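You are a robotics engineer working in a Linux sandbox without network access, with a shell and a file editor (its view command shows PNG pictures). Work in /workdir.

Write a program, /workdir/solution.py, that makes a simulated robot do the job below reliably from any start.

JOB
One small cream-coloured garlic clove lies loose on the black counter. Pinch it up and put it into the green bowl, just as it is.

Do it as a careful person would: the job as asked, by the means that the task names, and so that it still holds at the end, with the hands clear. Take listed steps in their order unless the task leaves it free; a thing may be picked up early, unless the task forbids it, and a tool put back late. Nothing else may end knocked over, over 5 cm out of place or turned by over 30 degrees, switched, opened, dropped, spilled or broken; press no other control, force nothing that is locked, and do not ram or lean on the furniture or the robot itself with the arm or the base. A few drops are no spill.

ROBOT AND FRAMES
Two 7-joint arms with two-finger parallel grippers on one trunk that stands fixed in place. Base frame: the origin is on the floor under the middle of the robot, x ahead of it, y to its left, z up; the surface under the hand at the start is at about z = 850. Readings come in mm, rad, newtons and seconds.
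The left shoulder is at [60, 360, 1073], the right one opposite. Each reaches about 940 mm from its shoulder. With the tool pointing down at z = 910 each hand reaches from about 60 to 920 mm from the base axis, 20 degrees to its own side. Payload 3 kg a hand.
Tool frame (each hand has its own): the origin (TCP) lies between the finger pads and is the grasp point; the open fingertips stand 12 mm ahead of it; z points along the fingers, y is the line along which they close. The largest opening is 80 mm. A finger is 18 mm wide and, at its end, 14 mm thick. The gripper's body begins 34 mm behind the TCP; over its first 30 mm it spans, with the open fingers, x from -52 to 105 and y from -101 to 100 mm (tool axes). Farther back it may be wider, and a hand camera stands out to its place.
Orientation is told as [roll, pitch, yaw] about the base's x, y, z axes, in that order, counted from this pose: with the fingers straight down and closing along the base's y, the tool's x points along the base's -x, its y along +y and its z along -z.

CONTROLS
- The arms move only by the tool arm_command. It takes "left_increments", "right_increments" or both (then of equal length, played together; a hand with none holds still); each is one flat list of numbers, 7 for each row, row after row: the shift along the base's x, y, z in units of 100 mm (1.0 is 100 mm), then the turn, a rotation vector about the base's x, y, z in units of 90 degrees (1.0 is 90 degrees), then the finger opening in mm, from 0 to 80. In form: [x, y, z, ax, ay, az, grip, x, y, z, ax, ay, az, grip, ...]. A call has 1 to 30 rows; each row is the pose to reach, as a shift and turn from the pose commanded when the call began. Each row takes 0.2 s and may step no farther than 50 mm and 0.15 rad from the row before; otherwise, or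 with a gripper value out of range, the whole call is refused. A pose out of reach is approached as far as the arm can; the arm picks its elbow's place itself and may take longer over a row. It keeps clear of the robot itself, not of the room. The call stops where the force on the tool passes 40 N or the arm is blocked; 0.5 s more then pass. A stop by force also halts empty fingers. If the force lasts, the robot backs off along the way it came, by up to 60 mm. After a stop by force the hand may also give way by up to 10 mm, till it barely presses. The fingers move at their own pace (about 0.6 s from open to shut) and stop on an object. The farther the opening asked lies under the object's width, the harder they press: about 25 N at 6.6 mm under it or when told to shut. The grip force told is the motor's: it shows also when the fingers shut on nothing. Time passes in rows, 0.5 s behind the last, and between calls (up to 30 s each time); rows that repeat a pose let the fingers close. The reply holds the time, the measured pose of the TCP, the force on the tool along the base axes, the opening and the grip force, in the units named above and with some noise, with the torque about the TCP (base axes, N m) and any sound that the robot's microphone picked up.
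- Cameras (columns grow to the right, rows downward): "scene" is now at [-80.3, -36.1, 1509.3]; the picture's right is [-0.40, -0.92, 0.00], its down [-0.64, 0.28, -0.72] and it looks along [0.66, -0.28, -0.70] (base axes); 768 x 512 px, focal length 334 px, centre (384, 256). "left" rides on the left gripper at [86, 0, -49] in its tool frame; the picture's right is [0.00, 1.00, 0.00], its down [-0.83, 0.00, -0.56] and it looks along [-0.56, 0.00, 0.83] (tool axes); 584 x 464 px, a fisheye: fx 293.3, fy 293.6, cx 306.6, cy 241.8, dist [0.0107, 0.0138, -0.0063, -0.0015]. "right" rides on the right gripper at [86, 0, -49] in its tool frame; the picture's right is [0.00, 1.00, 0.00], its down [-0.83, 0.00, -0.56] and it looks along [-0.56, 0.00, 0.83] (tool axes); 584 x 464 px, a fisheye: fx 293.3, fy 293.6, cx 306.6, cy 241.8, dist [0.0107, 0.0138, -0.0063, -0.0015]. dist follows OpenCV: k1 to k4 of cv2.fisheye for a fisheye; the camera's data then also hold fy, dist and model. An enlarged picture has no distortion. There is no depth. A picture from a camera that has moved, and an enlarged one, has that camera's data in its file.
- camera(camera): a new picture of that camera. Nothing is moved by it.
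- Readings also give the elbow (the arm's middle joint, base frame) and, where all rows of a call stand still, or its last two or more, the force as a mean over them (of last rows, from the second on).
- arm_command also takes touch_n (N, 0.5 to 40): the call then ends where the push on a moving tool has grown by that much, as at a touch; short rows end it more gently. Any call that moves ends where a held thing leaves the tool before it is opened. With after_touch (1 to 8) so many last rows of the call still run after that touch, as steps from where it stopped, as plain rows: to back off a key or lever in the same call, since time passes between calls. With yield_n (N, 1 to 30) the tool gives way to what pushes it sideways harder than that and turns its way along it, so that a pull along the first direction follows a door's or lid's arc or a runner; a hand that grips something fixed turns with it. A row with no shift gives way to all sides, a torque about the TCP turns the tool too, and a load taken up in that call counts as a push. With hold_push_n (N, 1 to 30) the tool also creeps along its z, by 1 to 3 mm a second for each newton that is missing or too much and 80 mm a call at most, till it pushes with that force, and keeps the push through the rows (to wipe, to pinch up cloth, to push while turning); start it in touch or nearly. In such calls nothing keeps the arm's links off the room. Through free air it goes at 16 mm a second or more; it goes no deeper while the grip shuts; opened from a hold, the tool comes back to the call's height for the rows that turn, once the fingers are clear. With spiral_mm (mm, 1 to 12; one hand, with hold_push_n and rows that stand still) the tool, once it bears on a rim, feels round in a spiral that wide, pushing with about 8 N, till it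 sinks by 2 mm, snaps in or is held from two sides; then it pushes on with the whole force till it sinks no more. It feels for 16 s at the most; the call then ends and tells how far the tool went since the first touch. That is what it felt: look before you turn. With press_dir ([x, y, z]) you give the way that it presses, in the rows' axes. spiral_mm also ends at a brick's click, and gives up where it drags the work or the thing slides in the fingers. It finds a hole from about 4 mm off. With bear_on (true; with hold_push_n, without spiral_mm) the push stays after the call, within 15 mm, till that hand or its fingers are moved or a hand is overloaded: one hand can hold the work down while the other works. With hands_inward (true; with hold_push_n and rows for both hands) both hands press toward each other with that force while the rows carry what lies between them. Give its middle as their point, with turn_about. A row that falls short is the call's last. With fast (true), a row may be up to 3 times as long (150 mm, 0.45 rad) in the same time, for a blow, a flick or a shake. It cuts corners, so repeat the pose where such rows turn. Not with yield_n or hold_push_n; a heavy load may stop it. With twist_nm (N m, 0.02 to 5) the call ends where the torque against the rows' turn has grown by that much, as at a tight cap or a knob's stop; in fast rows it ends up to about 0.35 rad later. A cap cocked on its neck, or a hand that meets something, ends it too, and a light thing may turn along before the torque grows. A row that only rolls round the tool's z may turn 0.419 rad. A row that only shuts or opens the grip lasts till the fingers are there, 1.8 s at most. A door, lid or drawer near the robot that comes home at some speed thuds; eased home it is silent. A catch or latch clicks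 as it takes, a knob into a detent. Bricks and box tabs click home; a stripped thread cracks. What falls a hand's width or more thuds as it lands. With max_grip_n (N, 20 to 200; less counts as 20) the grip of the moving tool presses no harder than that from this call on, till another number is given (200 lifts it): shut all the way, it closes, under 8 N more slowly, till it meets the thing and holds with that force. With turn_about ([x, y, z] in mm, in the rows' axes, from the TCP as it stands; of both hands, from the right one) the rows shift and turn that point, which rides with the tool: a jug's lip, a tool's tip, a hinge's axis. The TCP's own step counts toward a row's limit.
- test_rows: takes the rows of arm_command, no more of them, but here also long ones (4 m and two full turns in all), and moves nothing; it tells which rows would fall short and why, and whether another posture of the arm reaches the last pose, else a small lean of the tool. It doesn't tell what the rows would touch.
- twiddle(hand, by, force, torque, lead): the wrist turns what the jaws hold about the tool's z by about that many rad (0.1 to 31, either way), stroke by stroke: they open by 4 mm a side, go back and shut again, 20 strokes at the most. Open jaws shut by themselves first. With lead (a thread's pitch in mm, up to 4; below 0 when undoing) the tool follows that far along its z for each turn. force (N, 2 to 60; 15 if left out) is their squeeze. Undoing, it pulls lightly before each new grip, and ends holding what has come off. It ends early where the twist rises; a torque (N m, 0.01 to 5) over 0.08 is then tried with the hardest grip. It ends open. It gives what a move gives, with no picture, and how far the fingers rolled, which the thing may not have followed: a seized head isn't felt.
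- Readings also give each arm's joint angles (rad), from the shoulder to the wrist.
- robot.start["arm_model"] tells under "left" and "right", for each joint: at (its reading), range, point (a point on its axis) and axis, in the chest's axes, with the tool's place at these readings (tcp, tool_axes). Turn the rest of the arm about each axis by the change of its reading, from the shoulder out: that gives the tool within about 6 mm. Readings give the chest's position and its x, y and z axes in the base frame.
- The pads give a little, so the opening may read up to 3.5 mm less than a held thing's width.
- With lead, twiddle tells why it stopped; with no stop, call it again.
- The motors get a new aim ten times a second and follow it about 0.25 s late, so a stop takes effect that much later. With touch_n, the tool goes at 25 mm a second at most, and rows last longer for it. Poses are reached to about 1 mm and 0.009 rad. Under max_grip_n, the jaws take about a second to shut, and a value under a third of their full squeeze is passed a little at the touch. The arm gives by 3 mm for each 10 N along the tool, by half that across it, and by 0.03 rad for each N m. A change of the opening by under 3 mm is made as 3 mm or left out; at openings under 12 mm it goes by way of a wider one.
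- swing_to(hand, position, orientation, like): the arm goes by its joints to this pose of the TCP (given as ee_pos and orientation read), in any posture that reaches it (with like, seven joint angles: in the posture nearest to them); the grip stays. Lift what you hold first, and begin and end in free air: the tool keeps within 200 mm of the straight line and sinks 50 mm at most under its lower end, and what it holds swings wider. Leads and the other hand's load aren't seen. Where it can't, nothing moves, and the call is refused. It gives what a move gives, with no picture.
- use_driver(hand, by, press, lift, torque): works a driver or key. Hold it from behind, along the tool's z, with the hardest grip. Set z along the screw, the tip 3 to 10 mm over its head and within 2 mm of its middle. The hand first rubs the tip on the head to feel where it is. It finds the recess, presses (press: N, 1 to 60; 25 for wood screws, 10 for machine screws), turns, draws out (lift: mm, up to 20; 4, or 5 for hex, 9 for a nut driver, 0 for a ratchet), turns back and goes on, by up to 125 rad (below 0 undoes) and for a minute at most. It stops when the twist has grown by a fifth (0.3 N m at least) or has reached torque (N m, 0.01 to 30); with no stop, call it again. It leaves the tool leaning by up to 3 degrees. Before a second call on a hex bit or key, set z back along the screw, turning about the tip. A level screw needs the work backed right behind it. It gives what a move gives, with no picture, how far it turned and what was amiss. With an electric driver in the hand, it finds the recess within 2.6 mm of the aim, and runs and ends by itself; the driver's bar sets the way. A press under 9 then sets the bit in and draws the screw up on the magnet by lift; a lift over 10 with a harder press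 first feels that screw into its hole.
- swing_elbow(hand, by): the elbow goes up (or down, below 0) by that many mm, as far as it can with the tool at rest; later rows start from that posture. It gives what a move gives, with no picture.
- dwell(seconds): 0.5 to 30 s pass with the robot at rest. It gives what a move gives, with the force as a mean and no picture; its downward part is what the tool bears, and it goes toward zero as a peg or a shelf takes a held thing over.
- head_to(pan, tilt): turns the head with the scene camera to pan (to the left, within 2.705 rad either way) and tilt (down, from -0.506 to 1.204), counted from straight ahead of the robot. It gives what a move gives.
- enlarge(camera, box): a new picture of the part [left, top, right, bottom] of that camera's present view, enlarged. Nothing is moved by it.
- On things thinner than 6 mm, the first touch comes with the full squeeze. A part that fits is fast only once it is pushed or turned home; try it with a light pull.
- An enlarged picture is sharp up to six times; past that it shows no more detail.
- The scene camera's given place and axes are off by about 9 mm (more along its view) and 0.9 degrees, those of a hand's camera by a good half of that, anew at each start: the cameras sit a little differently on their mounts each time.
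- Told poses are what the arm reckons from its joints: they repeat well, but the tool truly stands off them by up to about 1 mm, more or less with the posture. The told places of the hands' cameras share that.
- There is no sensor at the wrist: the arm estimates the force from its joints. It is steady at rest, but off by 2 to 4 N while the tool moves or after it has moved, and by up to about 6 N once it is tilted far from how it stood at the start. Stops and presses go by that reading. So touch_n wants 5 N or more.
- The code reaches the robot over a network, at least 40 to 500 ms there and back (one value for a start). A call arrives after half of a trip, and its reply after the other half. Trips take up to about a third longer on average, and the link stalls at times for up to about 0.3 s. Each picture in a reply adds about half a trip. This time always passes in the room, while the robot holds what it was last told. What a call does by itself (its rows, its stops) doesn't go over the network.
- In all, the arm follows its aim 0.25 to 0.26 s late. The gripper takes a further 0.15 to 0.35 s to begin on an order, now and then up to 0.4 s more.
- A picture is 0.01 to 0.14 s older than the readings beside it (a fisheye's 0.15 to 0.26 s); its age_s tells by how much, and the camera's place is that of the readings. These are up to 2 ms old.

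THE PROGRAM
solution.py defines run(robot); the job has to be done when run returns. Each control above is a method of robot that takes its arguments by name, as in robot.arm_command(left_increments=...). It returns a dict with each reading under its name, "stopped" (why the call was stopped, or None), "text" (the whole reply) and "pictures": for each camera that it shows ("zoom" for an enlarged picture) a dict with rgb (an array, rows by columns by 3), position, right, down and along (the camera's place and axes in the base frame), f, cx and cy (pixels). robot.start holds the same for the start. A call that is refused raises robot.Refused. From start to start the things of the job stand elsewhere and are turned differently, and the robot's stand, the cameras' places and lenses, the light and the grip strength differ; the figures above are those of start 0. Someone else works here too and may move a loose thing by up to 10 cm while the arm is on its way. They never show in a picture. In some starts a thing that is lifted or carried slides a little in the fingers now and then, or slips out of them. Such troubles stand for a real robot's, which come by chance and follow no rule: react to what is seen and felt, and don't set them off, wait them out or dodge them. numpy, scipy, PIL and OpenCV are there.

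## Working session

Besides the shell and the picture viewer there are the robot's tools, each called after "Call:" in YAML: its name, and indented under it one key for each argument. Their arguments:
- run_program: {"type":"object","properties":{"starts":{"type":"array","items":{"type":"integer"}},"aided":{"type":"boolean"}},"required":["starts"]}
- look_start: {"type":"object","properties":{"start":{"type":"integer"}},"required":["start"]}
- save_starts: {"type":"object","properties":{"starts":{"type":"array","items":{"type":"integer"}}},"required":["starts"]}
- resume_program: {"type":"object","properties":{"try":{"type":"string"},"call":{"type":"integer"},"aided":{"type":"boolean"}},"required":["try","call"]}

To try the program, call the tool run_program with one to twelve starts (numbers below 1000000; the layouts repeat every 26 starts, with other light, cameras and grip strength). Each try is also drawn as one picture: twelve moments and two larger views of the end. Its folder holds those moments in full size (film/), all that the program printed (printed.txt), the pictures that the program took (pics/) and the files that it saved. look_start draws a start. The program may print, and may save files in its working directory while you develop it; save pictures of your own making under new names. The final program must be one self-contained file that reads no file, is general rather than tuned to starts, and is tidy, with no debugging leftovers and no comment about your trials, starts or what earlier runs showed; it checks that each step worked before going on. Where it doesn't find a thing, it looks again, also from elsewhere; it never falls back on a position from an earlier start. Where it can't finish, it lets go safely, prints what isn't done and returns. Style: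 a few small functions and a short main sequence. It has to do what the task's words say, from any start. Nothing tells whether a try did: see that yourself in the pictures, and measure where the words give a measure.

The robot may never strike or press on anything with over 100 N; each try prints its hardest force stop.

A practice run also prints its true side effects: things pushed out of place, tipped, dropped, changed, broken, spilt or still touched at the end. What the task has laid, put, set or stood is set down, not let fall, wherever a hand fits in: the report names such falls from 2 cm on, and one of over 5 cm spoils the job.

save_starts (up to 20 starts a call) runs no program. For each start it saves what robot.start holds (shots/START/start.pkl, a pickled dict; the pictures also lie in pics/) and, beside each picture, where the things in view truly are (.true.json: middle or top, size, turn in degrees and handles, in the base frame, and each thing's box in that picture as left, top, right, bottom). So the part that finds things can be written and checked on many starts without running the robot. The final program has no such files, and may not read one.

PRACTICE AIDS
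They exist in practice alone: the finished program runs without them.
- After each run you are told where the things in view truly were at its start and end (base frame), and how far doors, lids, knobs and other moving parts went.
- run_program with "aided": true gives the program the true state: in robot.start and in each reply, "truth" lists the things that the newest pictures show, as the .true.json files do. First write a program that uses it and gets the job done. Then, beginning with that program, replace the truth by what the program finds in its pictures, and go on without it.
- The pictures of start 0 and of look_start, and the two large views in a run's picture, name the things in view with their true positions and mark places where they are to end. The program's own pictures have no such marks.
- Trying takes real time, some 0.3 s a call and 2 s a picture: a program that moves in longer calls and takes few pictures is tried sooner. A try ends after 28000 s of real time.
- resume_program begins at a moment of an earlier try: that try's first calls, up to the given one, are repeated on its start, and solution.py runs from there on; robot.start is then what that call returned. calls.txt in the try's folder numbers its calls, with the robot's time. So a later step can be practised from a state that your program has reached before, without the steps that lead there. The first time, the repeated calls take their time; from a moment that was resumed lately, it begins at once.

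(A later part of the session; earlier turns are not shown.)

```bash
cd /workdir && cat -n main.py
```

```text
     1	"""Pinch a loose garlic clove off the counter and set it down in the green bowl."""
     2	from collections import namedtuple
     3	from contextlib import suppress
     4	from itertools import product
     5	
     6	import cv2
     7	import numpy as np
     8	from scipy.optimize import least_squares
     9	from scipy.spatial import cKDTree
    10	from scipy.spatial.transform import Rotation
    11	
    12	# Lengths are in mm, angles in rad and forces in N. Places of an arm are those of the left one.
    13	COUNTER_Z = 850.0
    14	WORK_AREA = np.array([[230.0, -600.0], [850.0, 600.0]])
    15	UP = np.array([0.0, 0.0, 1.0])
    16	SHOULDER = np.array([60.0, 360.0])
    17	PARK = np.array([450.0, 450.0, 1200.0])
    18	HEAD_VIEWS = [(0.0, 0.85), (0.4, 0.85), (-0.4, 0.85)]
    19	SEARCH_PLACES = np.array([(440, 0), (440, -180), (620, -150), (640, 60), (640, 280), (440, 220)], float)
    20	ATTEMPTS = 8
    21	
    22	# The hand, in its tool frame.
    23	TIP_AHEAD = 12.0
    24	TIP_HALF_WIDTH = 9.0
    25	BODY_BEHIND = 34.0
    26	CAMERA_AT = np.array([86.0, 0.0, -49.0])
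    27	CAMERA_TILT = 0.59
    28	METAL_TIP = np.array([[8.7, 9.0, 12.0], [8.7, 13.7, 12.0], [8.7, 13.7, -1.0], [8.7, 9.0, -1.0]])
    29	FINGER_BOXES = [((-9, 0, -7), (9, 14, 12)), ((-11, 9, -34), (11, 27, -7))]
    30	BODY_BOXES = [((-21, -101, -60), (21, 101, -34)), ((-30, -101, -115), (30, 101, -60)),
    31	              ((-54, -16, -83), (-30, 16, -46)), ((72, -16, -90), (110, 16, -48)),
    32	              ((30, -6, -100), (80, 6, -70))]
    33	GRIP_STEP = 3.0
    34	YAWS = np.radians(np.arange(-150, 151, 5))
    35	LEANS = (0.0, 0.2, -0.2, 0.4, -0.4, 0.6, 0.8)
    36	
    37	Bowl = namedtuple("Bowl", "xy radius height")
    38	Clove = namedtuple("Clove", "xy footprint")
    39	Pose = namedtuple("Pose", "position yaw lean roll", defaults=[0.0, 0.0, 0.0])
    40	Grasp = namedtuple("Grasp", "above down opening")
    41	
    42	
    43	class Setback(Exception):
    44	    """A step of the job didn't work."""
    45	
    46	
    47	def check(worked, otherwise):
    48	    if not worked:
    49	        raise Setback(otherwise)
    50	
    51	
    52	def distance(a, b):
    53	    return np.linalg.norm(a - b, axis=-1)
    54	
    55	
    56	# ---------------------------------------------------------------- camera geometry
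    57	
    58	def camera_axes(pic):
    59	    return np.array([pic["right"], pic["down"], pic["along"]])
    60	
    61	
    62	def bend(pic, angle):
    63	    """How far from the picture's centre, in focal lengths, a ray that far off the axis shows."""
    64	    if pic.get("model") != "fisheye":
    65	        return np.tan(np.minimum(angle, 1.5))
    66	    return angle * np.polyval([*pic["dist"][::-1], 1.0], angle ** 2)
    67	
    68	
    69	def project(pic, points):
    70	    """The pixels at which points of the base frame show."""
    71	    local = (points - pic["position"]) @ camera_axes(pic).T
    72	    off = np.hypot(local[..., 0], local[..., 1]) + 1e-9
    73	    flat = local[..., :2] * (bend(pic, np.arctan2(off, local[..., 2])) / off)[..., None]
    74	    return flat * [pic["f"], pic.get("fy", pic["f"])] + [pic["cx"], pic["cy"]]
    75	
    76	
    77	def rays(pic, pixels):
    78	    """The unit vectors of the base frame along which these pixels look."""
    79	    flat = (pixels - np.array([pic["cx"], pic["cy"]])) / [pic["f"], pic.get("fy", pic["f"])]
    80	    off = np.linalg.norm(flat, axis=-1, keepdims=True) + 1e-9
    81	    angles = np.linspace(0.0, 1.5, 1500)
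    82	    angle = np.interp(off, bend(pic, angles), angles)
    83	    return np.concatenate([flat / off * np.sin(angle), np.cos(angle)], axis=-1) @ camera_axes(pic)
    84	
    85	
    86	def top_view(pic, low, high, height, grain=1.0):
    87	    """The picture laid flat at a height over the counter: the colour and the x, y of each cell."""
    88	    xy = np.moveaxis(np.mgrid[low[0]:high[0]:grain, low[1]:high[1]:grain], 0, -1)
    89	    pixels = project(pic, np.insert(xy, 2, COUNTER_Z + height, axis=-1)).astype(np.float32)
    90	    return cv2.remap(pic["rgb"], pixels, None, cv2.INTER_LINEAR), xy
    91	
    92	
    93	# ---------------------------------------------------------------- finding things
    94	
    95	def disc(width):
    96	    return cv2.getStructuringElement(cv2.MORPH_ELLIPSE, (int(width) | 1,) * 2)
    97	
    98	
    99	def green_mask(rgb):
   100	    """The bowl's pixels, with its paler rim and without its dim glow on the counter."""
   101	    smooth = cv2.GaussianBlur(rgb.astype(np.float32), (0, 0), 1.0)
   102	    red, green, blue = np.moveaxis(np.log(smooth + 12.0), -1, 0)
   103	    tint = np.minimum(green - (red + blue) / 2, green - red + 0.05)
   104	    glaze = ((tint > 0.135) & (smooth[..., 1] > 30)).astype(np.uint8)
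   105	    glaze = cv2.morphologyEx(glaze, cv2.MORPH_OPEN, disc(3))
   106	    rim = (tint > 0.075) & (smooth[..., 1] > 55) & (cv2.dilate(glaze, disc(9)) > 0)
   107	    return cv2.morphologyEx(glaze | rim, cv2.MORPH_CLOSE, disc(5))
   108	
   109	
   110	def green_outline(pic):
   111	    """The downward rays that graze the largest green thing in a picture."""
   112	    outlines, _ = cv2.findContours(green_mask(pic["rgb"]), cv2.RETR_EXTERNAL, cv2.CHAIN_APPROX_NONE)
   113	    outline = max(outlines, key=cv2.contourArea, default=None)
   114	    if outline is None or cv2.contourArea(outline) < 400:
   115	        return np.empty((0, 3))
   116	    sight = rays(pic, cv2.convexHull(outline)[:, 0].astype(float))
   117	    return sight[sight[:, 2] < -0.05]
   118	
   119	
   120	def crossings(pic, sight, top):
   121	    """Where rays cross the levels from the counter up to `top`."""
   122	    drop = COUNTER_Z + np.linspace(0.0, top, 18)[:, None] - pic["position"][2]
   123	    return pic["position"] + (drop / sight[:, 2])[..., None] * sight
   124	
   125	
   126	def outside_wall(bowl, points):
   127	    """How far sideways points lie outside the bowl's rounded wall."""
   128	    share = np.clip((points[..., 2] - COUNTER_Z) / bowl.height, 0.0, 1.0)
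   129	    return distance(points[..., :2], bowl.xy) - bowl.radius * (1.0 - 0.45 * (1.0 - share) ** 2.3)
   130	
   131	
   132	def misses(bowl, pic, sight):
   133	    """How far each ray passes outside the bowl."""
   134	    return outside_wall(bowl, crossings(pic, sight, bowl.height)).min(axis=0)
   135	
   136	
   137	def find_bowl(pic):
   138	    """A round bowl, nearly as high as its radius, fitted to the green outline, or None."""
   139	    sight = green_outline(pic)
   140	    if len(sight) < 10:
   141	        return None
   142	
   143	    def shaped(params):
   144	        return Bowl(params[:2], params[2], 0.9 * params[2])
   145	
   146	    middle, radius = cv2.minEnclosingCircle(crossings(pic, sight, 60.0)[-1, :, :2].astype(np.float32))
   147	    params = np.array([*middle, np.clip(radius, 50.0, 100.0)])
   148	    for scale in (6.0, 1.5):
   149	        fit = least_squares(lambda p: misses(shaped(p), pic, sight), params, loss="cauchy", f_scale=scale)
   150	        params = fit.x
   151	    return shaped(params) if 45 < params[2] < 110 and np.median(np.abs(fit.fun)) < 3.0 else None
   152	
   153	
   154	def bowl_has_moved(pic, bowl):
   155	    """Whether green shows below the camera where the bowl shouldn't be."""
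   156	    sight = green_outline(pic)
   157	    return np.sum(misses(bowl, pic, sight[sight[:, 2] < -0.5]) > 12) > 3
   158	
   159	
   160	def find_cloves(pic, low, high, grain=1.0):
   161	    """The pale, clove-sized spots with dark counter round them, the most clove-like first."""
   162	    rgb, xy = top_view(pic, low, high, 3.0, grain)
   163	    grey = cv2.GaussianBlur(rgb.mean(axis=2).astype(np.float32), (0, 0), 0.8)
   164	    grey[cv2.dilate(green_mask(rgb), disc(3 / grain)) > 0] = np.percentile(grey, 25)
   165	    window = np.ones((int(41 / grain),) * 2, np.uint8)
   166	    relief = cv2.morphologyEx(grey, cv2.MORPH_TOPHAT, window)
   167	    pale = (relief > 20) & (relief > 0.33 * cv2.dilate(relief, window))
   168	    _, labels, stats, _ = cv2.connectedComponentsWithStats(pale.astype(np.uint8))
   169	    areas = stats[:, cv2.CC_STAT_AREA] * grain ** 2
   170	    found = []
   171	    for label in np.flatnonzero((areas > 120) & (areas < 750)):
   172	        spot = labels == label
   173	        apart = cv2.distanceTransform((~spot).astype(np.uint8), cv2.DIST_L2, 3) * grain
   174	        contrast = np.median(grey[spot]) / (np.percentile(grey[(apart > 3) & (apart < 8)], 92) + 5)
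   175	        width, length = sorted(cv2.minAreaRect(xy[spot].astype(np.float32))[1])
   176	        colour = rgb[spot].mean(axis=0)
   177	        if width > 8 and 17 < length < 46 and contrast > 1.4 and np.ptp(colour) < 0.35 * colour.max():
   178	            oddness = abs(np.log(areas[label] / 320)) + 1 / contrast
   179	            found.append((oddness, Clove(xy[spot].mean(axis=0), xy[spot])))
   180	    return [clove for _, clove in sorted(found, key=lambda entry: entry[0])]
   181	
   182	
   183	def find_clove_near(pic, xy, reach, grain=1.0):
   184	    """The most clove-like spot of the work area within `reach` of a place, or None."""
   185	    for clove in find_cloves(pic, xy - reach - 25, xy + reach + 25, grain):
   186	        if distance(clove.xy, xy) < reach and np.all(clove.xy == np.clip(clove.xy, *WORK_AREA)):
   187	            return clove
   188	    return None
   189	
   190	
   191	def find_clutter(pic, xy):
   192	    """The places round xy that are taken by pale things wider than a clove."""
   193	    rgb, cells = top_view(pic, xy - 85, xy + 85, 0.0, 2.0)
   194	    grey = cv2.GaussianBlur(rgb.mean(axis=2), (0, 0), 1.0)
   195	    pale = (grey > 1.5 * np.percentile(grey, 25) + 18) & (green_mask(rgb) == 0)
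   196	    return cells[cv2.morphologyEx(pale.astype(np.uint8), cv2.MORPH_OPEN, disc(11)) > 0]
   197	
   198	
   199	def clove_lies_in(pic, bowl):
   200	    """Whether a clove-sized spot on the bowl's floor is cream instead of green."""
   201	    rgb, xy = top_view(pic, bowl.xy - bowl.radius, bowl.xy + bowl.radius, 12.0)
   202	    red, green, _ = np.moveaxis(np.log(cv2.GaussianBlur(rgb, (0, 0), 1.0) + 12.0), -1, 0)
   203	    floor = distance(xy, bowl.xy) < 0.65 * bowl.radius
   204	    cream = floor & (green - red < 0.5 * np.median((green - red)[floor]))
   205	    return cv2.morphologyEx(cream.astype(np.uint8), cv2.MORPH_OPEN, disc(7)).sum() > 120
   206	
   207	
   208	def match_fingertip(pic, corners):
   209	    """How well a finger's metal tip is found near where it should show, and the ray to its end."""
   210	    grey = np.where(green_mask(pic["rgb"]), 25, pic["rgb"].mean(axis=2)).astype(np.float32)
   211	    pixels = project(pic, corners)
   212	    left, top = np.floor(pixels.min(axis=0)).astype(int) - 8
   213	    right, bottom = np.ceil(pixels.max(axis=0)).astype(int) + [8, -4]
   214	    model = np.zeros((bottom - top, right - left), np.float32)
   215	    cv2.fillConvexPoly(model, np.round((pixels - [left, top]) * 16).astype(np.int32), 1.0, shift=4)
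   216	    slack = 40
   217	    area = grey[top - slack:bottom + slack, left - slack:right + slack]
   218	    _, score, _, best = cv2.minMaxLoc(cv2.matchTemplate(area, model, cv2.TM_CCOEFF_NORMED))
   219	    return score, rays(pic, pixels[:2].mean(axis=0) + best - slack)
   220	
   221	
   222	# ---------------------------------------------------------------- the hand
   223	
   224	def tool_axes(yaw, lean, roll=0.0):
   225	    """Fingers down, leant about their closing line (over 0: the camera rises), then turned."""
   226	    return Rotation.from_euler("ZYX", [yaw, lean, roll]).as_matrix() @ np.diag([-1.0, 1.0, -1.0])
   227	
   228	
   229	def between(start, end, share):
   230	    return Pose(*(a + share * (b - a) for a, b in zip(start, end)))
   231	
   232	
   233	def raised(pose, by):
   234	    return pose._replace(position=pose.position + by * UP)
   235	
   236	
   237	class Hand:
   238	    """One arm with its gripper and its camera."""
   239	
   240	    def __init__(self, robot, side):
   241	        self.robot, self.side, self.reply = robot, side, robot.start
   242	        self.mirror = np.array([1.0, 1.0 if side == "left" else -1.0, 1.0])
   243	        self.shoulder = SHOULDER * self.mirror[:2]
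   244	        self.opening = 80.0
   245	        self.tips_seen = {}
   246	
   247	    def read(self, name):
   248	        return np.array(self.reply[f"{self.side}_{name}"], dtype=float)
   249	
   250	    @property
   251	    def pose(self):
   252	        return Pose(self.read("ee_pos"), *self.read("orientation")[::-1])
   253	
   254	    @property
   255	    def axes(self):
   256	        return tool_axes(*self.pose[1:])
   257	
   258	    def rows(self, poses):
   259	        rows = []
   260	        for pose in poses:
   261	            shift = pose.position - self.pose.position
   262	            turn = Rotation.from_matrix(tool_axes(*pose[1:]) @ self.axes.T).as_rotvec()
   263	            rows += [*shift / 100, *turn / (np.pi / 2), self.opening]
   264	        return {f"{self.side}_increments": [float(value) for value in rows]}
   265	
   266	    def reaches(self, *poses):
   267	        """Whether the arm can go straight from each of these poses to the next."""
   268	        legs = zip([self.pose, *poses], poses)
   269	        way = [between(start, end, share) for start, end in legs for share in (0.25, 0.5, 0.75, 1)]
   270	        return "fall short" not in self.robot.test_rows(**self.rows(way))["text"]
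   271	
   272	    def move(self, pose, step=40.0, **options):
   273	        """Go straight to a pose, by `step` a row. Tells whether the hand got there."""
   274	        turn = np.abs(np.subtract(pose[1:], self.pose[1:])).sum()
   275	        count = int(max(distance(pose.position, self.pose.position) / step, turn / 0.13)) + 1
   276	        if count > 22:
   277	            halfway = between(self.pose, pose, 0.5)
   278	            return self.move(halfway, step, **options) and self.move(pose, step, **options)
   279	        way = [between(self.pose, pose, (row + 1) / count) for row in range(count)]
   280	        self.reply = self.robot.arm_command(**self.rows(way), **options)
   281	        return not self.reply["stopped"] and distance(self.pose.position, pose.position) < 6
   282	
   283	    def land(self, pose, doubt):
   284	        """Sink till something is touched, slowly within `doubt` of a pose. Tells how far over it."""
   285	        if self.move(raised(pose, doubt), step=5, touch_n=7):
   286	            self.move(raised(pose, -doubt - 3), step=1.5, touch_n=5)
   287	        return self.pose.position[2] - pose.position[2]
   288	
   289	    def grip(self, opening):
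   290	        self.opening = float(np.clip(opening, 0.0, 80.0))
   291	        row = {f"{self.side}_increments": [0.0] * 6 + [self.opening]}
   292	        self.reply = self.robot.arm_command(**row, max_grip_n=20)
   293	
   294	    def squeeze(self):
   295	        """How far something between the pads keeps them from the opening asked."""
   296	        return self.read("finger_gap") - self.opening
   297	
   298	    def holds(self):
   299	        return self.squeeze() > 1.0
   300	
   301	    def look(self):
   302	        """A picture of the hand's camera. Open fingertips in it tell where the camera truly sits."""
   303	        pic = self.robot.camera(camera=self.side)["pictures"][self.side]
   304	        position, axes = self.pose.position, self.axes
   305	        for finger in (-1, 1) if self.opening > 60 else ():
   306	            corners = (METAL_TIP + [0, self.read("finger_gap") / 2, 0]) * [1, finger, 1]
   307	            score, ray = match_fingertip(pic, position + corners @ axes.T)
   308	            if score > self.tips_seen.get(finger, [0.88])[0]:
   309	                from_camera = corners[:2].mean(axis=0) + (position - pic["position"]) @ axes
   310	                self.tips_seen[finger] = (score, from_camera, ray @ axes)
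   311	        return self.corrected(pic)
   312	
   313	    def zoom(self, pic, xy):
   314	        """An enlarged picture of the counter round a place in `pic`."""
   315	        middle = project(pic, np.append(xy, COUNTER_Z))
   316	        middle = np.clip(middle, 60, np.array(pic["rgb"].shape[1::-1]) - 60)
   317	        box = [int(value) for value in (*(middle - 60), *(middle + 60))]
   318	        return self.corrected(self.robot.enlarge(camera=self.side, box=box)["pictures"]["zoom"])
   319	
   320	    def corrected(self, pic):
   321	        """The picture with its camera shifted so that the rays to the fingertips meet them."""
   322	        weight, pull = 0.002 * np.eye(3), np.zeros(3)
   323	        for _, from_camera, ray in self.tips_seen.values():
   324	            across = np.eye(3) - np.outer(ray, ray)
   325	            weight, pull = weight + across, pull + across @ from_camera
   326	        return dict(pic, position=pic["position"] + self.axes @ np.linalg.solve(weight, pull))
   327	
   328	    def look_down_at(self, xy, height):
   329	        """A picture of a place from straight above, or from nearer the robot if that is too far."""
   330	        for lean in (CAMERA_TILT, CAMERA_TILT / 2, 0.0):
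   331	            camera = np.append(xy, COUNTER_Z) - height * tool_axes(0, lean - CAMERA_TILT)[:, 2]
   332	            pose = Pose(camera - tool_axes(0, lean) @ CAMERA_AT, 0.0, lean)
   333	            pose.position[2] = max(pose.position[2], COUNTER_Z + 110)
   334	            if self.reaches(pose):
   335	                break
   336	        self.move(pose)
   337	        return self.look()
   338	
   339	    def park(self):
   340	        """Stand aside. If the arm's posture leaves no straight way, rise and swing there."""
   341	        place = PARK * self.mirror
   342	        if not self.move(Pose(place)):
   343	            self.move(raised(self.pose, 120))
   344	            with suppress(self.robot.Refused):
   345	                self.reply = self.robot.swing_to(
   346	                    hand=self.side, position=place.tolist(), orientation=[0.0, 0.0, 0.0],
   347	                    like=list(self.robot.start[f"{self.side}_joint angles"]))
   348	
   349	
   350	# ---------------------------------------------------------------- planning
   351	
   352	def box_points(boxes):
   353	    grids = [np.meshgrid(*(np.linspace(a, b, int((b - a) / 8) + 2) for a, b in zip(*box))) for box in boxes]
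   354	    return np.concatenate([np.stack(grid, axis=-1).reshape(-1, 3) for grid in grids])
   355	
   356	
   357	FINGER_POINTS, BODY_POINTS = box_points(FINGER_BOXES), box_points(BODY_BOXES)
   358	
   359	
   360	def swept_points(grasp, top):
   361	    """The points lower than `top` that the hand passes on its way down to a grasp."""
   362	    finger = FINGER_POINTS + [0, grasp.opening / 2, 0]
   363	    points = np.concatenate([finger, finger * [1, -1, 1], BODY_POINTS])
   364	    points = points @ tool_axes(grasp.down.yaw, grasp.down.lean).T
   365	    points = points[points[:, 2] + grasp.down.position[2] < COUNTER_Z + top]
   366	    way = points + np.linspace(grasp.down.position, grasp.above.position, 9)[:, None]
   367	    return way[way[..., 2] < COUNTER_Z + top]
   368	
   369	
   370	def clearance(grasp, bowl):
   371	    """The least room between the hand and the bowl."""
   372	    way = swept_points(grasp, bowl.height + 15)
   373	    return np.maximum(outside_wall(bowl, way), way[:, 2] - COUNTER_Z - bowl.height).min()
   374	
   375	
   376	def heading(yaw):
   377	    """The level directions of the hand: ahead, and along the closing line."""
   378	    return np.array([[np.cos(yaw), np.sin(yaw)], [-np.sin(yaw), np.cos(yaw)]])
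   379	
   380	
   381	def width(clove, yaw):
   382	    return np.ptp(clove.footprint @ heading(yaw)[1])
   383	
   384	
   385	def unsteadiness(clove, yaw):
   386	    """How poor a pinch is at this yaw. It is best end to end, where no pad meets the thin edge."""
   387	    length = max(width(clove, other) for other in YAWS)
   388	    skew = abs(np.log(width(clove, yaw + 0.1) / width(clove, yaw - 0.1))) / 0.2
   389	    return 3 * skew + 3 * (1 - width(clove, yaw) / length)
   390	
   391	
   392	def make_grasp(clove, yaw, lean, bowl):
   393	    """Fingertips on the counter, with the pads' lowest parts facing the clove's longest section.
   394	
   395	    The opening lets the pads meet the clove at the end of a closing step, where they are slowest.
   396	    """
   397	    ahead, across = ((clove.footprint - clove.xy) @ heading(yaw).T).T
   398	    section = max(np.arange(-6, 6.1, 0.5), key=lambda place: np.sum(np.abs(ahead - place) < 3))
   399	    aim = np.array([section, (across.min() + across.max()) / 2])
   400	    axes = tool_axes(yaw, lean)
   401	    low_part = axes @ [-0.8 * TIP_HALF_WIDTH * np.tanh(lean / 0.3), 0, TIP_AHEAD]
   402	    height = TIP_AHEAD * np.cos(lean) + TIP_HALF_WIDTH * abs(np.sin(lean))
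   403	    down = np.append(clove.xy + aim @ heading(yaw) - low_part[:2], COUNTER_Z + height)
   404	    above = down - axes[:, 2] * (bowl.height + 20) / np.cos(lean)
   405	    return Grasp(Pose(above, yaw, lean), Pose(down, yaw, lean), np.ptp(across) + 4 * GRIP_STEP)
   406	
   407	
   408	def plan_grasp(hand, clove, bowl, clutter, failed):
   409	    """The steadiest grasp in reach that leaves room to the things around and is unlike failed ones."""
   410	    near_clutter, ranked = cKDTree(clutter), []
   411	    for yaw in YAWS:
   412	        base_cost = unsteadiness(clove, yaw) + 0.1 * abs(yaw)
   413	        base_cost += sum(max(0, 1 - abs(yaw - other.down.yaw) / 0.5) for other in failed)
   414	        for lean in LEANS:
   415	            grasp = make_grasp(clove, yaw, lean, bowl)
   416	            room = clearance(grasp, bowl)
   417	            free = near_clutter.query(swept_points(grasp, 44)[:, :2], distance_upper_bound=8)[0].min()
   418	            if room > 2:
   419	                ranked.append((base_cost + 2.5 * abs(lean) + max(0, 12 - room) / 4 + max(0, 8 - free) / 4, grasp))
   420	    for _, grasp in sorted(ranked, key=lambda entry: entry[0])[:40]:
   421	        if hand.reaches(grasp.above, grasp.down, grasp.above, hand.pose):
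   422	            return grasp
   423	    raise Setback("the hand finds no free way to the clove")
   424	
   425	
   426	def plan_release(hand, bowl):
   427	    """The pose in reach, near the bowl's middle, in which the gripper's body meets the rim."""
   428	    inward = (hand.shoulder - bowl.xy) / distance(hand.shoulder, bowl.xy)
   429	    for lean, shift in product((0.0, -0.1), (0, 12, 24)):
   430	        pose = Pose(np.append(bowl.xy + shift * inward, COUNTER_Z + bowl.height - BODY_BEHIND), 0.0, lean)
   431	        if hand.reaches(raised(pose, 66), pose):
   432	            return pose
   433	    raise Setback("the bowl is out of reach")
   434	
   435	
   436	# ---------------------------------------------------------------- the steps of the job
   437	
   438	def survey(robot):
   439	    """The rough places of those of the clove and the bowl that the head's camera sees."""
   440	    seen = {}
   441	    for pan, tilt in HEAD_VIEWS:
   442	        robot.head_to(pan=pan, tilt=tilt)
   443	        pic = robot.camera(camera="scene")["pictures"]["scene"]
   444	        things = {"bowl": find_bowl(pic), "clove": next(iter(find_cloves(pic, *WORK_AREA)), None)}
   445	        seen = {name: thing.xy for name, thing in things.items() if thing} | seen
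   446	        if len(seen) == 2:
   447	            break
   448	    return seen
   449	
   450	
   451	def search(hand, name, seen, look, hints=()):
   452	    """Home in on a thing from above: where it was last seen, at the hints, then all over the counter."""
   453	    last_seen = [seen[name]] if name in seen else []
   454	    for xy in [*last_seen, *hints, *SEARCH_PLACES * hand.mirror[:2]]:
   455	        for _ in range(4):
   456	            thing, pic = look(xy)
   457	            if thing is None:
   458	                break
   459	            seen[name] = thing.xy
   460	            if distance(thing.xy, xy) < 20:
   461	                return thing, pic
   462	            xy = thing.xy
   463	    raise Setback(f"the {name} isn't found")
   464	
   465	
   466	def locate_bowl(hand, seen):
   467	    def look(xy):
   468	        pic = hand.look_down_at(xy, 300)
   469	        return find_bowl(pic), pic
   470	
   471	    return search(hand, "bowl", seen, look)
   472	
   473	
   474	def locate_clove(hand, bowl, seen):
   475	    """The nearer a place is to the bowl, the farther out the camera stands, to see under the rim."""
   476	    def look(xy):
   477	        outward = max(1.0, 2 * (bowl.radius + 30) / (distance(xy, bowl.xy) + 1) - 1)
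   478	        pic = hand.look_down_at(bowl.xy + (xy - bowl.xy) * outward, 200)
   479	        return find_clove_near(pic, xy, 170), pic
   480	
   481	    round_bowl = bowl.xy + bowl.radius * np.array([(0, 1), (1, 0), (0, -1), (-1, 0)])
   482	    return search(hand, "clove", seen, look, round_bowl)
   483	
   484	
   485	def hover_over_clove(hand, bowl, seen, failed):
   486	    """Choose a grasp, go above it and make sure that nothing has moved meanwhile."""
   487	    clove, pic = locate_clove(hand, bowl, seen)
   488	    clove = find_clove_near(hand.zoom(pic, clove.xy), clove.xy, 10, grain=0.25) or clove
   489	    check(not bowl_has_moved(pic, bowl), "the bowl has moved")
   490	    grasp = plan_grasp(hand, clove, bowl, find_clutter(pic, clove.xy), failed)
   491	    hand.opening = grasp.opening
   492	    check(hand.move(grasp.above), "the hand didn't get above the clove")
   493	    pic = hand.look()
   494	    check(not bowl_has_moved(pic, bowl), "the bowl has moved")
   495	    check(find_clove_near(pic, clove.xy, 6), "the clove has moved")
   496	    return grasp
   497	
   498	
   499	def close_gently(hand):
   500	    """Close in small steps till the clove is held. Gives up if a finger climbs its sloping side."""
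   501	    level = hand.pose.position[2]
   502	    while hand.opening > 5 + GRIP_STEP:
   503	        hand.grip(hand.opening - GRIP_STEP)
   504	        if hand.reply["stopped"] or hand.pose.position[2] > level + 0.9:
   505	            return False
   506	        if hand.squeeze() > 2.4:
   507	            return True
   508	    return False
   509	
   510	
   511	def pinch_up(hand, grasp):
   512	    """Set the fingertips on the counter beside the clove, pinch and lift. Tells whether it is held."""
   513	    pinched = abs(hand.land(grasp.down, doubt=4)) < 3.5 and close_gently(hand)
   514	    if not pinched:
   515	        hand.grip(grasp.opening)
   516	    return hand.move(grasp.above, step=12) and pinched and hand.holds()
   517	
   518	
   519	def carry_over_bowl(hand, bowl, seen):
   520	    """Bring the clove over the bowl, following it if it has moved. Gives the pose to let go in."""
   521	    for _ in range(4):
   522	        release = plan_release(hand, bowl)
   523	        check(hand.move(raised(release, 66), step=25) and hand.holds(), "the clove didn't get to the bowl")
   524	        aim, bowl = bowl.xy, find_bowl(hand.look()) or locate_bowl(hand, seen)[0]
   525	        seen["bowl"] = bowl.xy
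   526	        if distance(bowl.xy, aim) < 10:
   527	            return plan_release(hand, bowl)
   528	    raise Setback("the bowl doesn't stay in place")
   529	
   530	
   531	def let_go(hand):
   532	    hand.grip(hand.opening + 15)
   533	    hand.move(raised(hand.pose, 80), step=15)
   534	    hand.grip(80)
   535	
   536	
   537	def set_down(hand, release):
   538	    """Lower the clove as deep as the hand goes into the bowl and let go there."""
   539	    height = hand.land(release, doubt=8)
   540	    if abs(height) > 8 or not hand.holds():
   541	        hand.move(raised(release, 66), step=15)
   542	        raise Setback("the clove didn't get down into the bowl")
   543	    let_go(hand)
   544	
   545	
   546	def recover(hand, grasp):
   547	    """Lay a clove that is still held back where it was taken, and open the hand."""
   548	    if hand.holds():
   549	        hand.move(grasp.above, step=25)
   550	        hand.land(grasp.down, doubt=4)
   551	        let_go(hand)
   552	    hand.grip(80)
   553	
   554	
   555	def run(robot):
   556	    hands = [Hand(robot, "left"), Hand(robot, "right")]
   557	    seen, failed, grasp = {}, [], None
   558	    for _ in range(ATTEMPTS):
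   559	        for hand in hands:
   560	            hand.park()
   561	        seen |= survey(robot)
   562	        hand = min(hands, key=lambda h: max((distance(xy, h.shoulder) for xy in seen.values()), default=0))
   563	        try:
   564	            bowl, pic = locate_bowl(hand, seen)
   565	            if not (grasp and clove_lies_in(pic, bowl)):
   566	                grasp = hover_over_clove(hand, bowl, seen, failed)
   567	                if not pinch_up(hand, grasp):
   568	                    failed.append(grasp)
   569	                    raise Setback("the pinch didn't take the clove")
   570	                set_down(hand, carry_over_bowl(hand, bowl, seen))
   571	                bowl, pic = locate_bowl(hand, seen)
   572	                check(clove_lies_in(pic, bowl), "the clove doesn't show in the bowl")
   573	            hand.park()
   574	            print("Done: the clove lies in the green bowl.")
   575	            return
   576	        except (Setback, robot.Refused) as trouble:
   577	            print(f"Setback: {trouble}.")
   578	            recover(hand, grasp)
   579	    hand.park()
   580	    print("Not done: the clove has not been put into the green bowl.")
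```

```bash
cd /workdir && ls && cat dev.py dev2.py stress1.py t10.py t12.py show.py
```

```text
ana6.py
ana8.py
ana9.py
dev.py
dev2.py
exp10.py
exp11.py
exp12.py
exp3.py
exp4.py
exp5.py
exp6.py
exp7.py
exp8.py
exp9.py
g.png
grid.py
handfig.py
lib0.py
m1.png
m2.png
main.py
main_old.py
main_v018.py
mont.py
pics
runs
shots
show.py
solution.py
start0
stress1.py
summ.py
t1.py
t10.py
t11.py
t12.py
t2.py
t3.py
t9.py
vision.py


# ================= DEV WRAPPER =================
import pickle, time as _time
_run = run
class _Log:
    def __init__(s, robot):
        s._r = robot; s.start = robot.start; s.Refused = robot.Refused; s.n = 0; s.pics = []; s.prev = {}
    def __getattr__(s, name):
        f = getattr(s._r, name)
        def call(**kw):
            r = f(**kw); s.n += 1
            if name == 'arm_command':
                side = 'left' if 'left_increments' in kw else 'right'
                rows = kw[side + '_increments']
                opt = {k: v for k, v in kw.items() if 'incr' not in k}
                print(f"{s.n:3d} t{r['time']:.1f} {side[0]} n{len(rows)//7} {opt} pos {r[side+'_ee_pos']} ori {r[side+'_orientation']} F {r[side+'_ft_force']} ask {rows[-1]:.1f} gap {r[side+'_finger_gap']} gf {r[side+'_gripper_force']} {r['stopped'] or ''} {r.get('heard','')}")
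            elif name == 'test_rows':
                if 'fall short' in r['text']: print(f"{s.n:3d} test: {r['text'][:200]}")
            for t in r.get('truth', []):
                t.setdefault('size', [0]); k = (t['name'], tuple(t['size']))
                if k in s.prev and np.linalg.norm(np.array(t['centre']) - s.prev[k]) > 3 and t['size'][0] != 15:
                    print(f"{s.n:3d}    TRUTH {t['name']} {s.prev[k]} -> {t['centre']} yaw {t['yaw']} tilt {t['tilt']}")
                s.prev[k] = np.array(t['centre'])
            return r
        return call
def _trace(name, show):
    f = globals()[name]
    def g(*a, **k):
        t = _time.process_time(); r = f(*a, **k)
        print(f"      {name} -> {show(r)} ({_time.process_time()-t:.1f}s)")
        _KEEP.append((name, [x for x in a if not isinstance(x, Hand)], r))
        return r
    globals()[name] = g
_KEEP = []
np.set_printoptions(precision=1, suppress=True, linewidth=200)
_trace('find_bowl', lambda b: b and f"{b.xy} R {b.radius:.1f}")
_trace('find_clove_near', lambda c: c and f"{c.xy}")
_trace('survey', str)
_trace('bowl_has_moved', str)
_trace('clove_lies_in', str)
_trace('find_clutter', len)
_trace('plan_grasp', lambda g: f"{g.down.position} yaw {np.degrees(g.down.yaw):.0f} lean {np.degrees(g.down.lean):.0f} op {g.opening:.1f}")
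def _plain(x):
    if isinstance(x, _Log): return None
    if hasattr(x, '_asdict'): return {k: _plain(v) for k, v in x._asdict().items()}
    if isinstance(x, (list, tuple)): return [_plain(v) for v in x]
    return x
def run(robot):
    import io, contextlib
    buf = io.StringIO()
    try:
        with contextlib.redirect_stdout(buf):
            _run(_Log(robot))
    finally:
        open('log.txt', 'w').write(buf.getvalue())
        import re
        L = buf.getvalue().splitlines()
        print('\n'.join(l[:150] for l in L if re.search(r'plan_grasp|Setback|Done|Not done|TRUTH (bowl|ram)|pop|thud', l)))
        print(*[l for l in L if 'TRUTH garlic' in l][-2:], sep='\n')
        pickle.dump(_plain(_KEEP), open('keep.pkl', 'wb'))

_plan = plan_grasp
def plan_grasp(hand, clove, bowl, clutter, failed):
    d = bowl.xy - clove.xy
    t = [t for t in hand.reply.get('truth', []) if 'garlic' in t['name']]
    print(f"      plan_grasp for {clove.xy} area {len(clove.footprint)} D {np.linalg.norm(d):.0f} bearing {np.degrees(np.arctan2(d[1], d[0])):.0f} truth {[(x['centre'], x['yaw'], x['tilt']) for x in t][:1]}")
    return _plan(hand, clove, bowl, clutter, failed)


# ================= STRESS: drop the clove beside the bowl =================
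import random
ATTEMPTS = 14
_carry = carry_over_bowl
_left = [4]
_rnd = []
def carry_over_bowl(hand, bowl, seen):
    if not _rnd: _rnd.append(random.Random(int(hand.robot.start['left_ee_pos'][0] * 10 + hand.robot.start['right_ee_pos'][1] * 7) + SEED))
    rnd = _rnd[0]
    if _left[0] == 0: return _carry(hand, bowl, seen)
    _left[0] -= 1
    for _ in range(30):
        b, D = rnd.uniform(-np.pi, np.pi), rnd.uniform(88, 105)
        xy = bowl.xy + D * np.array([np.cos(b), np.sin(b)])
        pose = Pose(np.append(xy, 945.0), rnd.uniform(-1.3, 1.3), 0.0)
        if 380 < xy[0] < 740 and hand.reaches(pose): break
    hand.move(pose._replace(position=np.append(xy, 952.0)), step=25)
    print(f"Setback (planted): drop at bearing {np.degrees(b) + 180:.0f} D {D:.0f} hold {hand.holds()}")
    hand.grip(hand.opening + 15); hand.robot.dwell(seconds=1)
    raise Setback("planted")
import pickle, numpy as np, main as M, time
from main import *
K=pickle.load(open('runs/018_start28/keep.pkl','rb'))
c=[r for n,a,r in K if n=='plan_grasp' ]
a=[a for n,a,r in K if n=='plan_grasp'][0]
clove=Clove(**a[0])
print(' '.join(f"{np.degrees(y):.0f}:{unsteadiness(clove,y):.2f}" for y in YAWS if -91<np.degrees(y)<91))
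class H:
    pose=None
    def reaches(s,*p): return True
for D in (65,75,85,95,110,130,160):
    row=[]
    for b in range(-180,180,30):
        bowl=Bowl(clove.xy+D*np.array([np.cos(np.radians(b)),np.sin(np.radians(b))]),76,68)
        try:
            t=time.time(); g=plan_grasp(H(),clove,bowl,np.empty((0,2)),[]); row.append(f"{np.degrees(g.down.yaw):4.0f}/{np.degrees(g.down.lean):3.0f}/{clearance(g,bowl):2.0f}")
        except Setback: row.append('     -     ')
    print(f'{D:3d}',' '.join(row), round(time.time()-t,1))
for y in range(-105,106,15):
    g=make_grasp(clove,np.radians(y),0,bowl); print(y, round((g.down.position[:2]-clove.xy)@heading(np.radians(y))[0],1), end=' | ')
import pickle, numpy as np, main as M, time
from main import *
K=pickle.load(open('runs/018_start4/keep.pkl','rb'))
a=[a for n,a,r in K if n=='plan_grasp'][0]
clove=Clove(**a[0]); bowl=Bowl(**a[1]); print(clove.xy,bowl)
print('yaw  ',*[f'{l:6.2f}' for l in (-.5,-.45,-.4,-.3,.4,.5,.6,.7,.8)])
for y in (-45,-30,-25,-20,-15,-10,-5,0,75,80,85,90,95,100,105,110):
    print(f'{y:5d}',*[f'{clearance(make_grasp(clove,np.radians(y),l,bowl),bowl):6.1f}' for l in (-.5,-.45,-.4,-.3,.4,.5,.6,.7,.8)])
for l in (-.5,-.45,-.4,.6,.8):
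    g=make_grasp(clove,0,l,bowl); print(l,(BODY_POINTS@tool_axes(0,l).T+g.down.position)[:,2].min()-850)
import sys,glob,re
for d in sorted(glob.glob(f'runs/{sys.argv[1]}_*'),key=lambda s:int(s.split('start')[1])):
    print('==',d)
    for l in open(d+'/log.txt'):
        if re.search(sys.argv[2] if len(sys.argv)>2 else r'plan_grasp|Setback|Done|Not done|TRUTH (bowl|ram)|test:|Error|left the|pop|thud',l): print(l.rstrip()[:230])
```

```bash
cd /workdir && grep -h -i "pop" runs/0*/log.txt | cut -c1-260 | head -12; grep -h -i "thud" runs/0*/log.txt | cut -c1-260 | head -3; for s in 0 1 2 3 4 5 6 7 8 9 10 11 12; do python3 - <<EOF
import json,glob
f=glob.glob('shots/$s/**/*scene*.true.json',recursive=True)
if f:
    d=json.load(open(f[0]))
    d=d if isinstance(d,list) else d.get('things',d)
    print($s,[(t['name'][:8],t.get('centre'),t.get('yaw')) for t in d])
EOF
done; ls shots
```

```text
 25 t39.8 r n1 {'max_grip_n': 20} pos [560.3, -140.9, 951.7] ori [-0.002, 0.002, 0.245] F [-1.6, -1.4, -0.5] ask 39.1 gap 39.5 gf 0.1  thud
106 t116.2 r n1 {'max_grip_n': 20} pos [503.4, -102.5, 951.6] ori [-0.003, 0.0, 0.263] F [-0.2, 0.1, 0.7] ask 39.9 gap 39.6 gf 0.0  thud
 25 t35.6 r n1 {'max_grip_n': 20} pos [470.6, -263.7, 951.3] ori [0.0, 0.002, 0.894] F [-0.5, -0.5, -0.3] ask 39.5 gap 39.4 gf 0.1  thud
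0 [('bowl', [548.0, -236.0, 884.0], 47.0), ('garlic h', [467.0, 28.0, 856.0], -90.0), ('garlic h', [467.0, 27.0, 853.0], -90.0), ('ramekin', [687.0, 230.0, 873.0], -90.0)]
1 [('bowl', [406.0, -134.0, 884.0], -159.0), ('garlic h', [417.0, 28.0, 856.0], -90.0), ('garlic h', [417.0, 27.0, 853.0], -90.0), ('ramekin', [480.0, 335.0, 873.0], -90.0)]
2 [('bowl', [493.0, -291.0, 884.0], -74.0), ('garlic h', [417.0, 78.0, 856.0], -90.0), ('garlic h', [417.0, 77.0, 853.0], -90.0), ('ramekin', [557.0, 280.0, 873.0], -90.0)]
3 [('bowl', [686.0, 137.0, 884.0], 23.0), ('garlic h', [467.0, 78.0, 856.0], -90.0), ('garlic h', [467.0, 77.0, 853.0], -90.0), ('ramekin', [530.0, 312.0, 873.0], -90.0)]
4 [('bowl', [536.0, -36.0, 884.0], 158.0), ('garlic h', [467.0, 28.0, 856.0], -90.0), ('ramekin', [347.0, 230.0, 873.0], -90.0), ('garlic h', [467.0, 27.0, 853.0], -90.0)]
5 [('bowl', [696.0, -166.0, 884.0], 133.0), ('ramekin', [644.0, 280.0, 873.0], -90.0)]
6 [('bowl', [771.0, -110.0, 884.0], 85.0), ('ramekin', [596.0, 330.0, 873.0], -90.0), ('garlic h', [417.0, 128.0, 856.0], -90.0), ('garlic h', [417.0, 127.0, 853.0], -90.0)]
7 [('bowl', [656.0, 116.0, 884.0], -150.0), ('ramekin', [426.0, 330.0, 873.0], -90.0), ('garlic h', [417.0, 128.0, 856.0], -90.0), ('garlic h', [417.0, 127.0, 853.0], -90.0)]
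8 [('bowl', [741.0, -126.0, 884.0], -41.0), ('garlic h', [417.0, 128.0, 856.0], -90.0), ('garlic h', [417.0, 127.0, 853.0], -90.0), ('ramekin', [679.0, 330.0, 873.0], -90.0)]
9 [('bowl', [607.0, -165.0, 884.0], -13.0), ('garlic h', [417.0, 28.0, 856.0], -90.0), ('garlic h', [417.0, 27.0, 853.0], -90.0), ('ramekin', [480.0, 381.0, 873.0], -90.0)]
10 [('bowl', [600.0, -73.0, 884.0], 146.0), ('ramekin', [563.0, 280.0, 873.0], -90.0), ('garlic h', [417.0, 78.0, 856.0], -90.0), ('garlic h', [417.0, 77.0, 853.0], -90.0)]
11 [('bowl', [402.0, -204.0, 884.0], 37.0), ('ramekin', [480.0, 249.0, 873.0], -90.0), ('garlic h', [417.0, 78.0, 856.0], -90.0), ('garlic h', [417.0, 77.0, 853.0], -90.0)]
12 [('bowl', [744.0, -224.0, 884.0], 167.0), ('garlic h', [417.0, 28.0, 856.0], -90.0), ('garlic h', [417.0, 27.0, 853.0], -90.0), ('ramekin', [546.0, 230.0, 873.0], -90.0)]
0
1
10
11
12
2
3
4
5
6
7
8
9
```

```bash
cd /workdir && grep -r -h -i -m2 "pop" runs/02[89]_*/*.txt runs/030_*/*.txt | cut -c1-260 | head -8; grep -n "heard" *.py | head
```

```text
HEARD ['pop, pop, thud, thud, thud'] [-40, 0, 46, 2]
HEARD ['pop'] [-90, 0, 46, -2]
HEARD ['pop'] [-2, 0, 0, 0]
HEARD ['pop'] [-2, 0, 0, 0]
HEARD ['pop'] [-2, 0, 0, 0]
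HEARD ['pop'] [-2, 0, 0, 0]
ana8.py:7:def tag(o): return ('P' if o['heard'] else '')+('S' if o['stop'] else '')+('' if o['ok'] else 'x')+('t' if abs(o['turn'])>8 else '')
ana9.py:7:def tag(o): return ('P' if o['heard'] else '')+('S' if o['stop'] else '')+('.' if o['ok'] and abs(o['turn'])<=8 else 't' if o['ok'] else 'X' if abs(o['turn'])>8 else 'x')
ana9.py:14:        if o['heard'] or o['stop']: print(o)
dev.py:17:                print(f"{s.n:3d} t{r['time']:.1f} {side[0]} n{len(rows)//7} {opt} pos {r[side+'_ee_pos']} ori {r[side+'_orientation']} F {r[side+'_ft_force']} ask {rows[-1]:.1f} gap {r[side+'_finger_gap']} gf {r[side+'_gripper_force']} {r['stopped'] or ''} {r.get('heard','')}")
exp10.py:6:        print(H.opening, H.read('finger_gap'), H.read('gripper_force'), H.read('ft_force'), H.read('ee_pos'), H.reply.get('heard'), [(t['centre'], t['yaw']) for t in H.reply.get('truth', []) if 'garlic' in t['name']][:1])
exp10.py:11:            if H.reply.get('heard'): return
exp11.py:33:        z0 = H.pose.position[2]; steps = []; heard = []
exp11.py:36:            H.grip(H.opening - 3); heard += [H.reply['heard']] if 'heard' in H.reply else []
exp11.py:46:        out.append(dict(s=[dyaw, lift, lean, along], dz=round(dz, 1), z0=z0, up=round(z0 - zt, 1), ok=ok, W=round(np.ptp(fp @ heading(yaw)[1]), 1), turn=round(np.degrees(y1 - y0)), heard=heard, stop=stop and stop[:90], steps=steps[-3:], ori=ori, husks=[(h['centre'], h['yaw'], h['tilt']) for h in hs]))
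exp11.py:47:        if heard: print('HEARD', heard, out[-1]['s']); break
```

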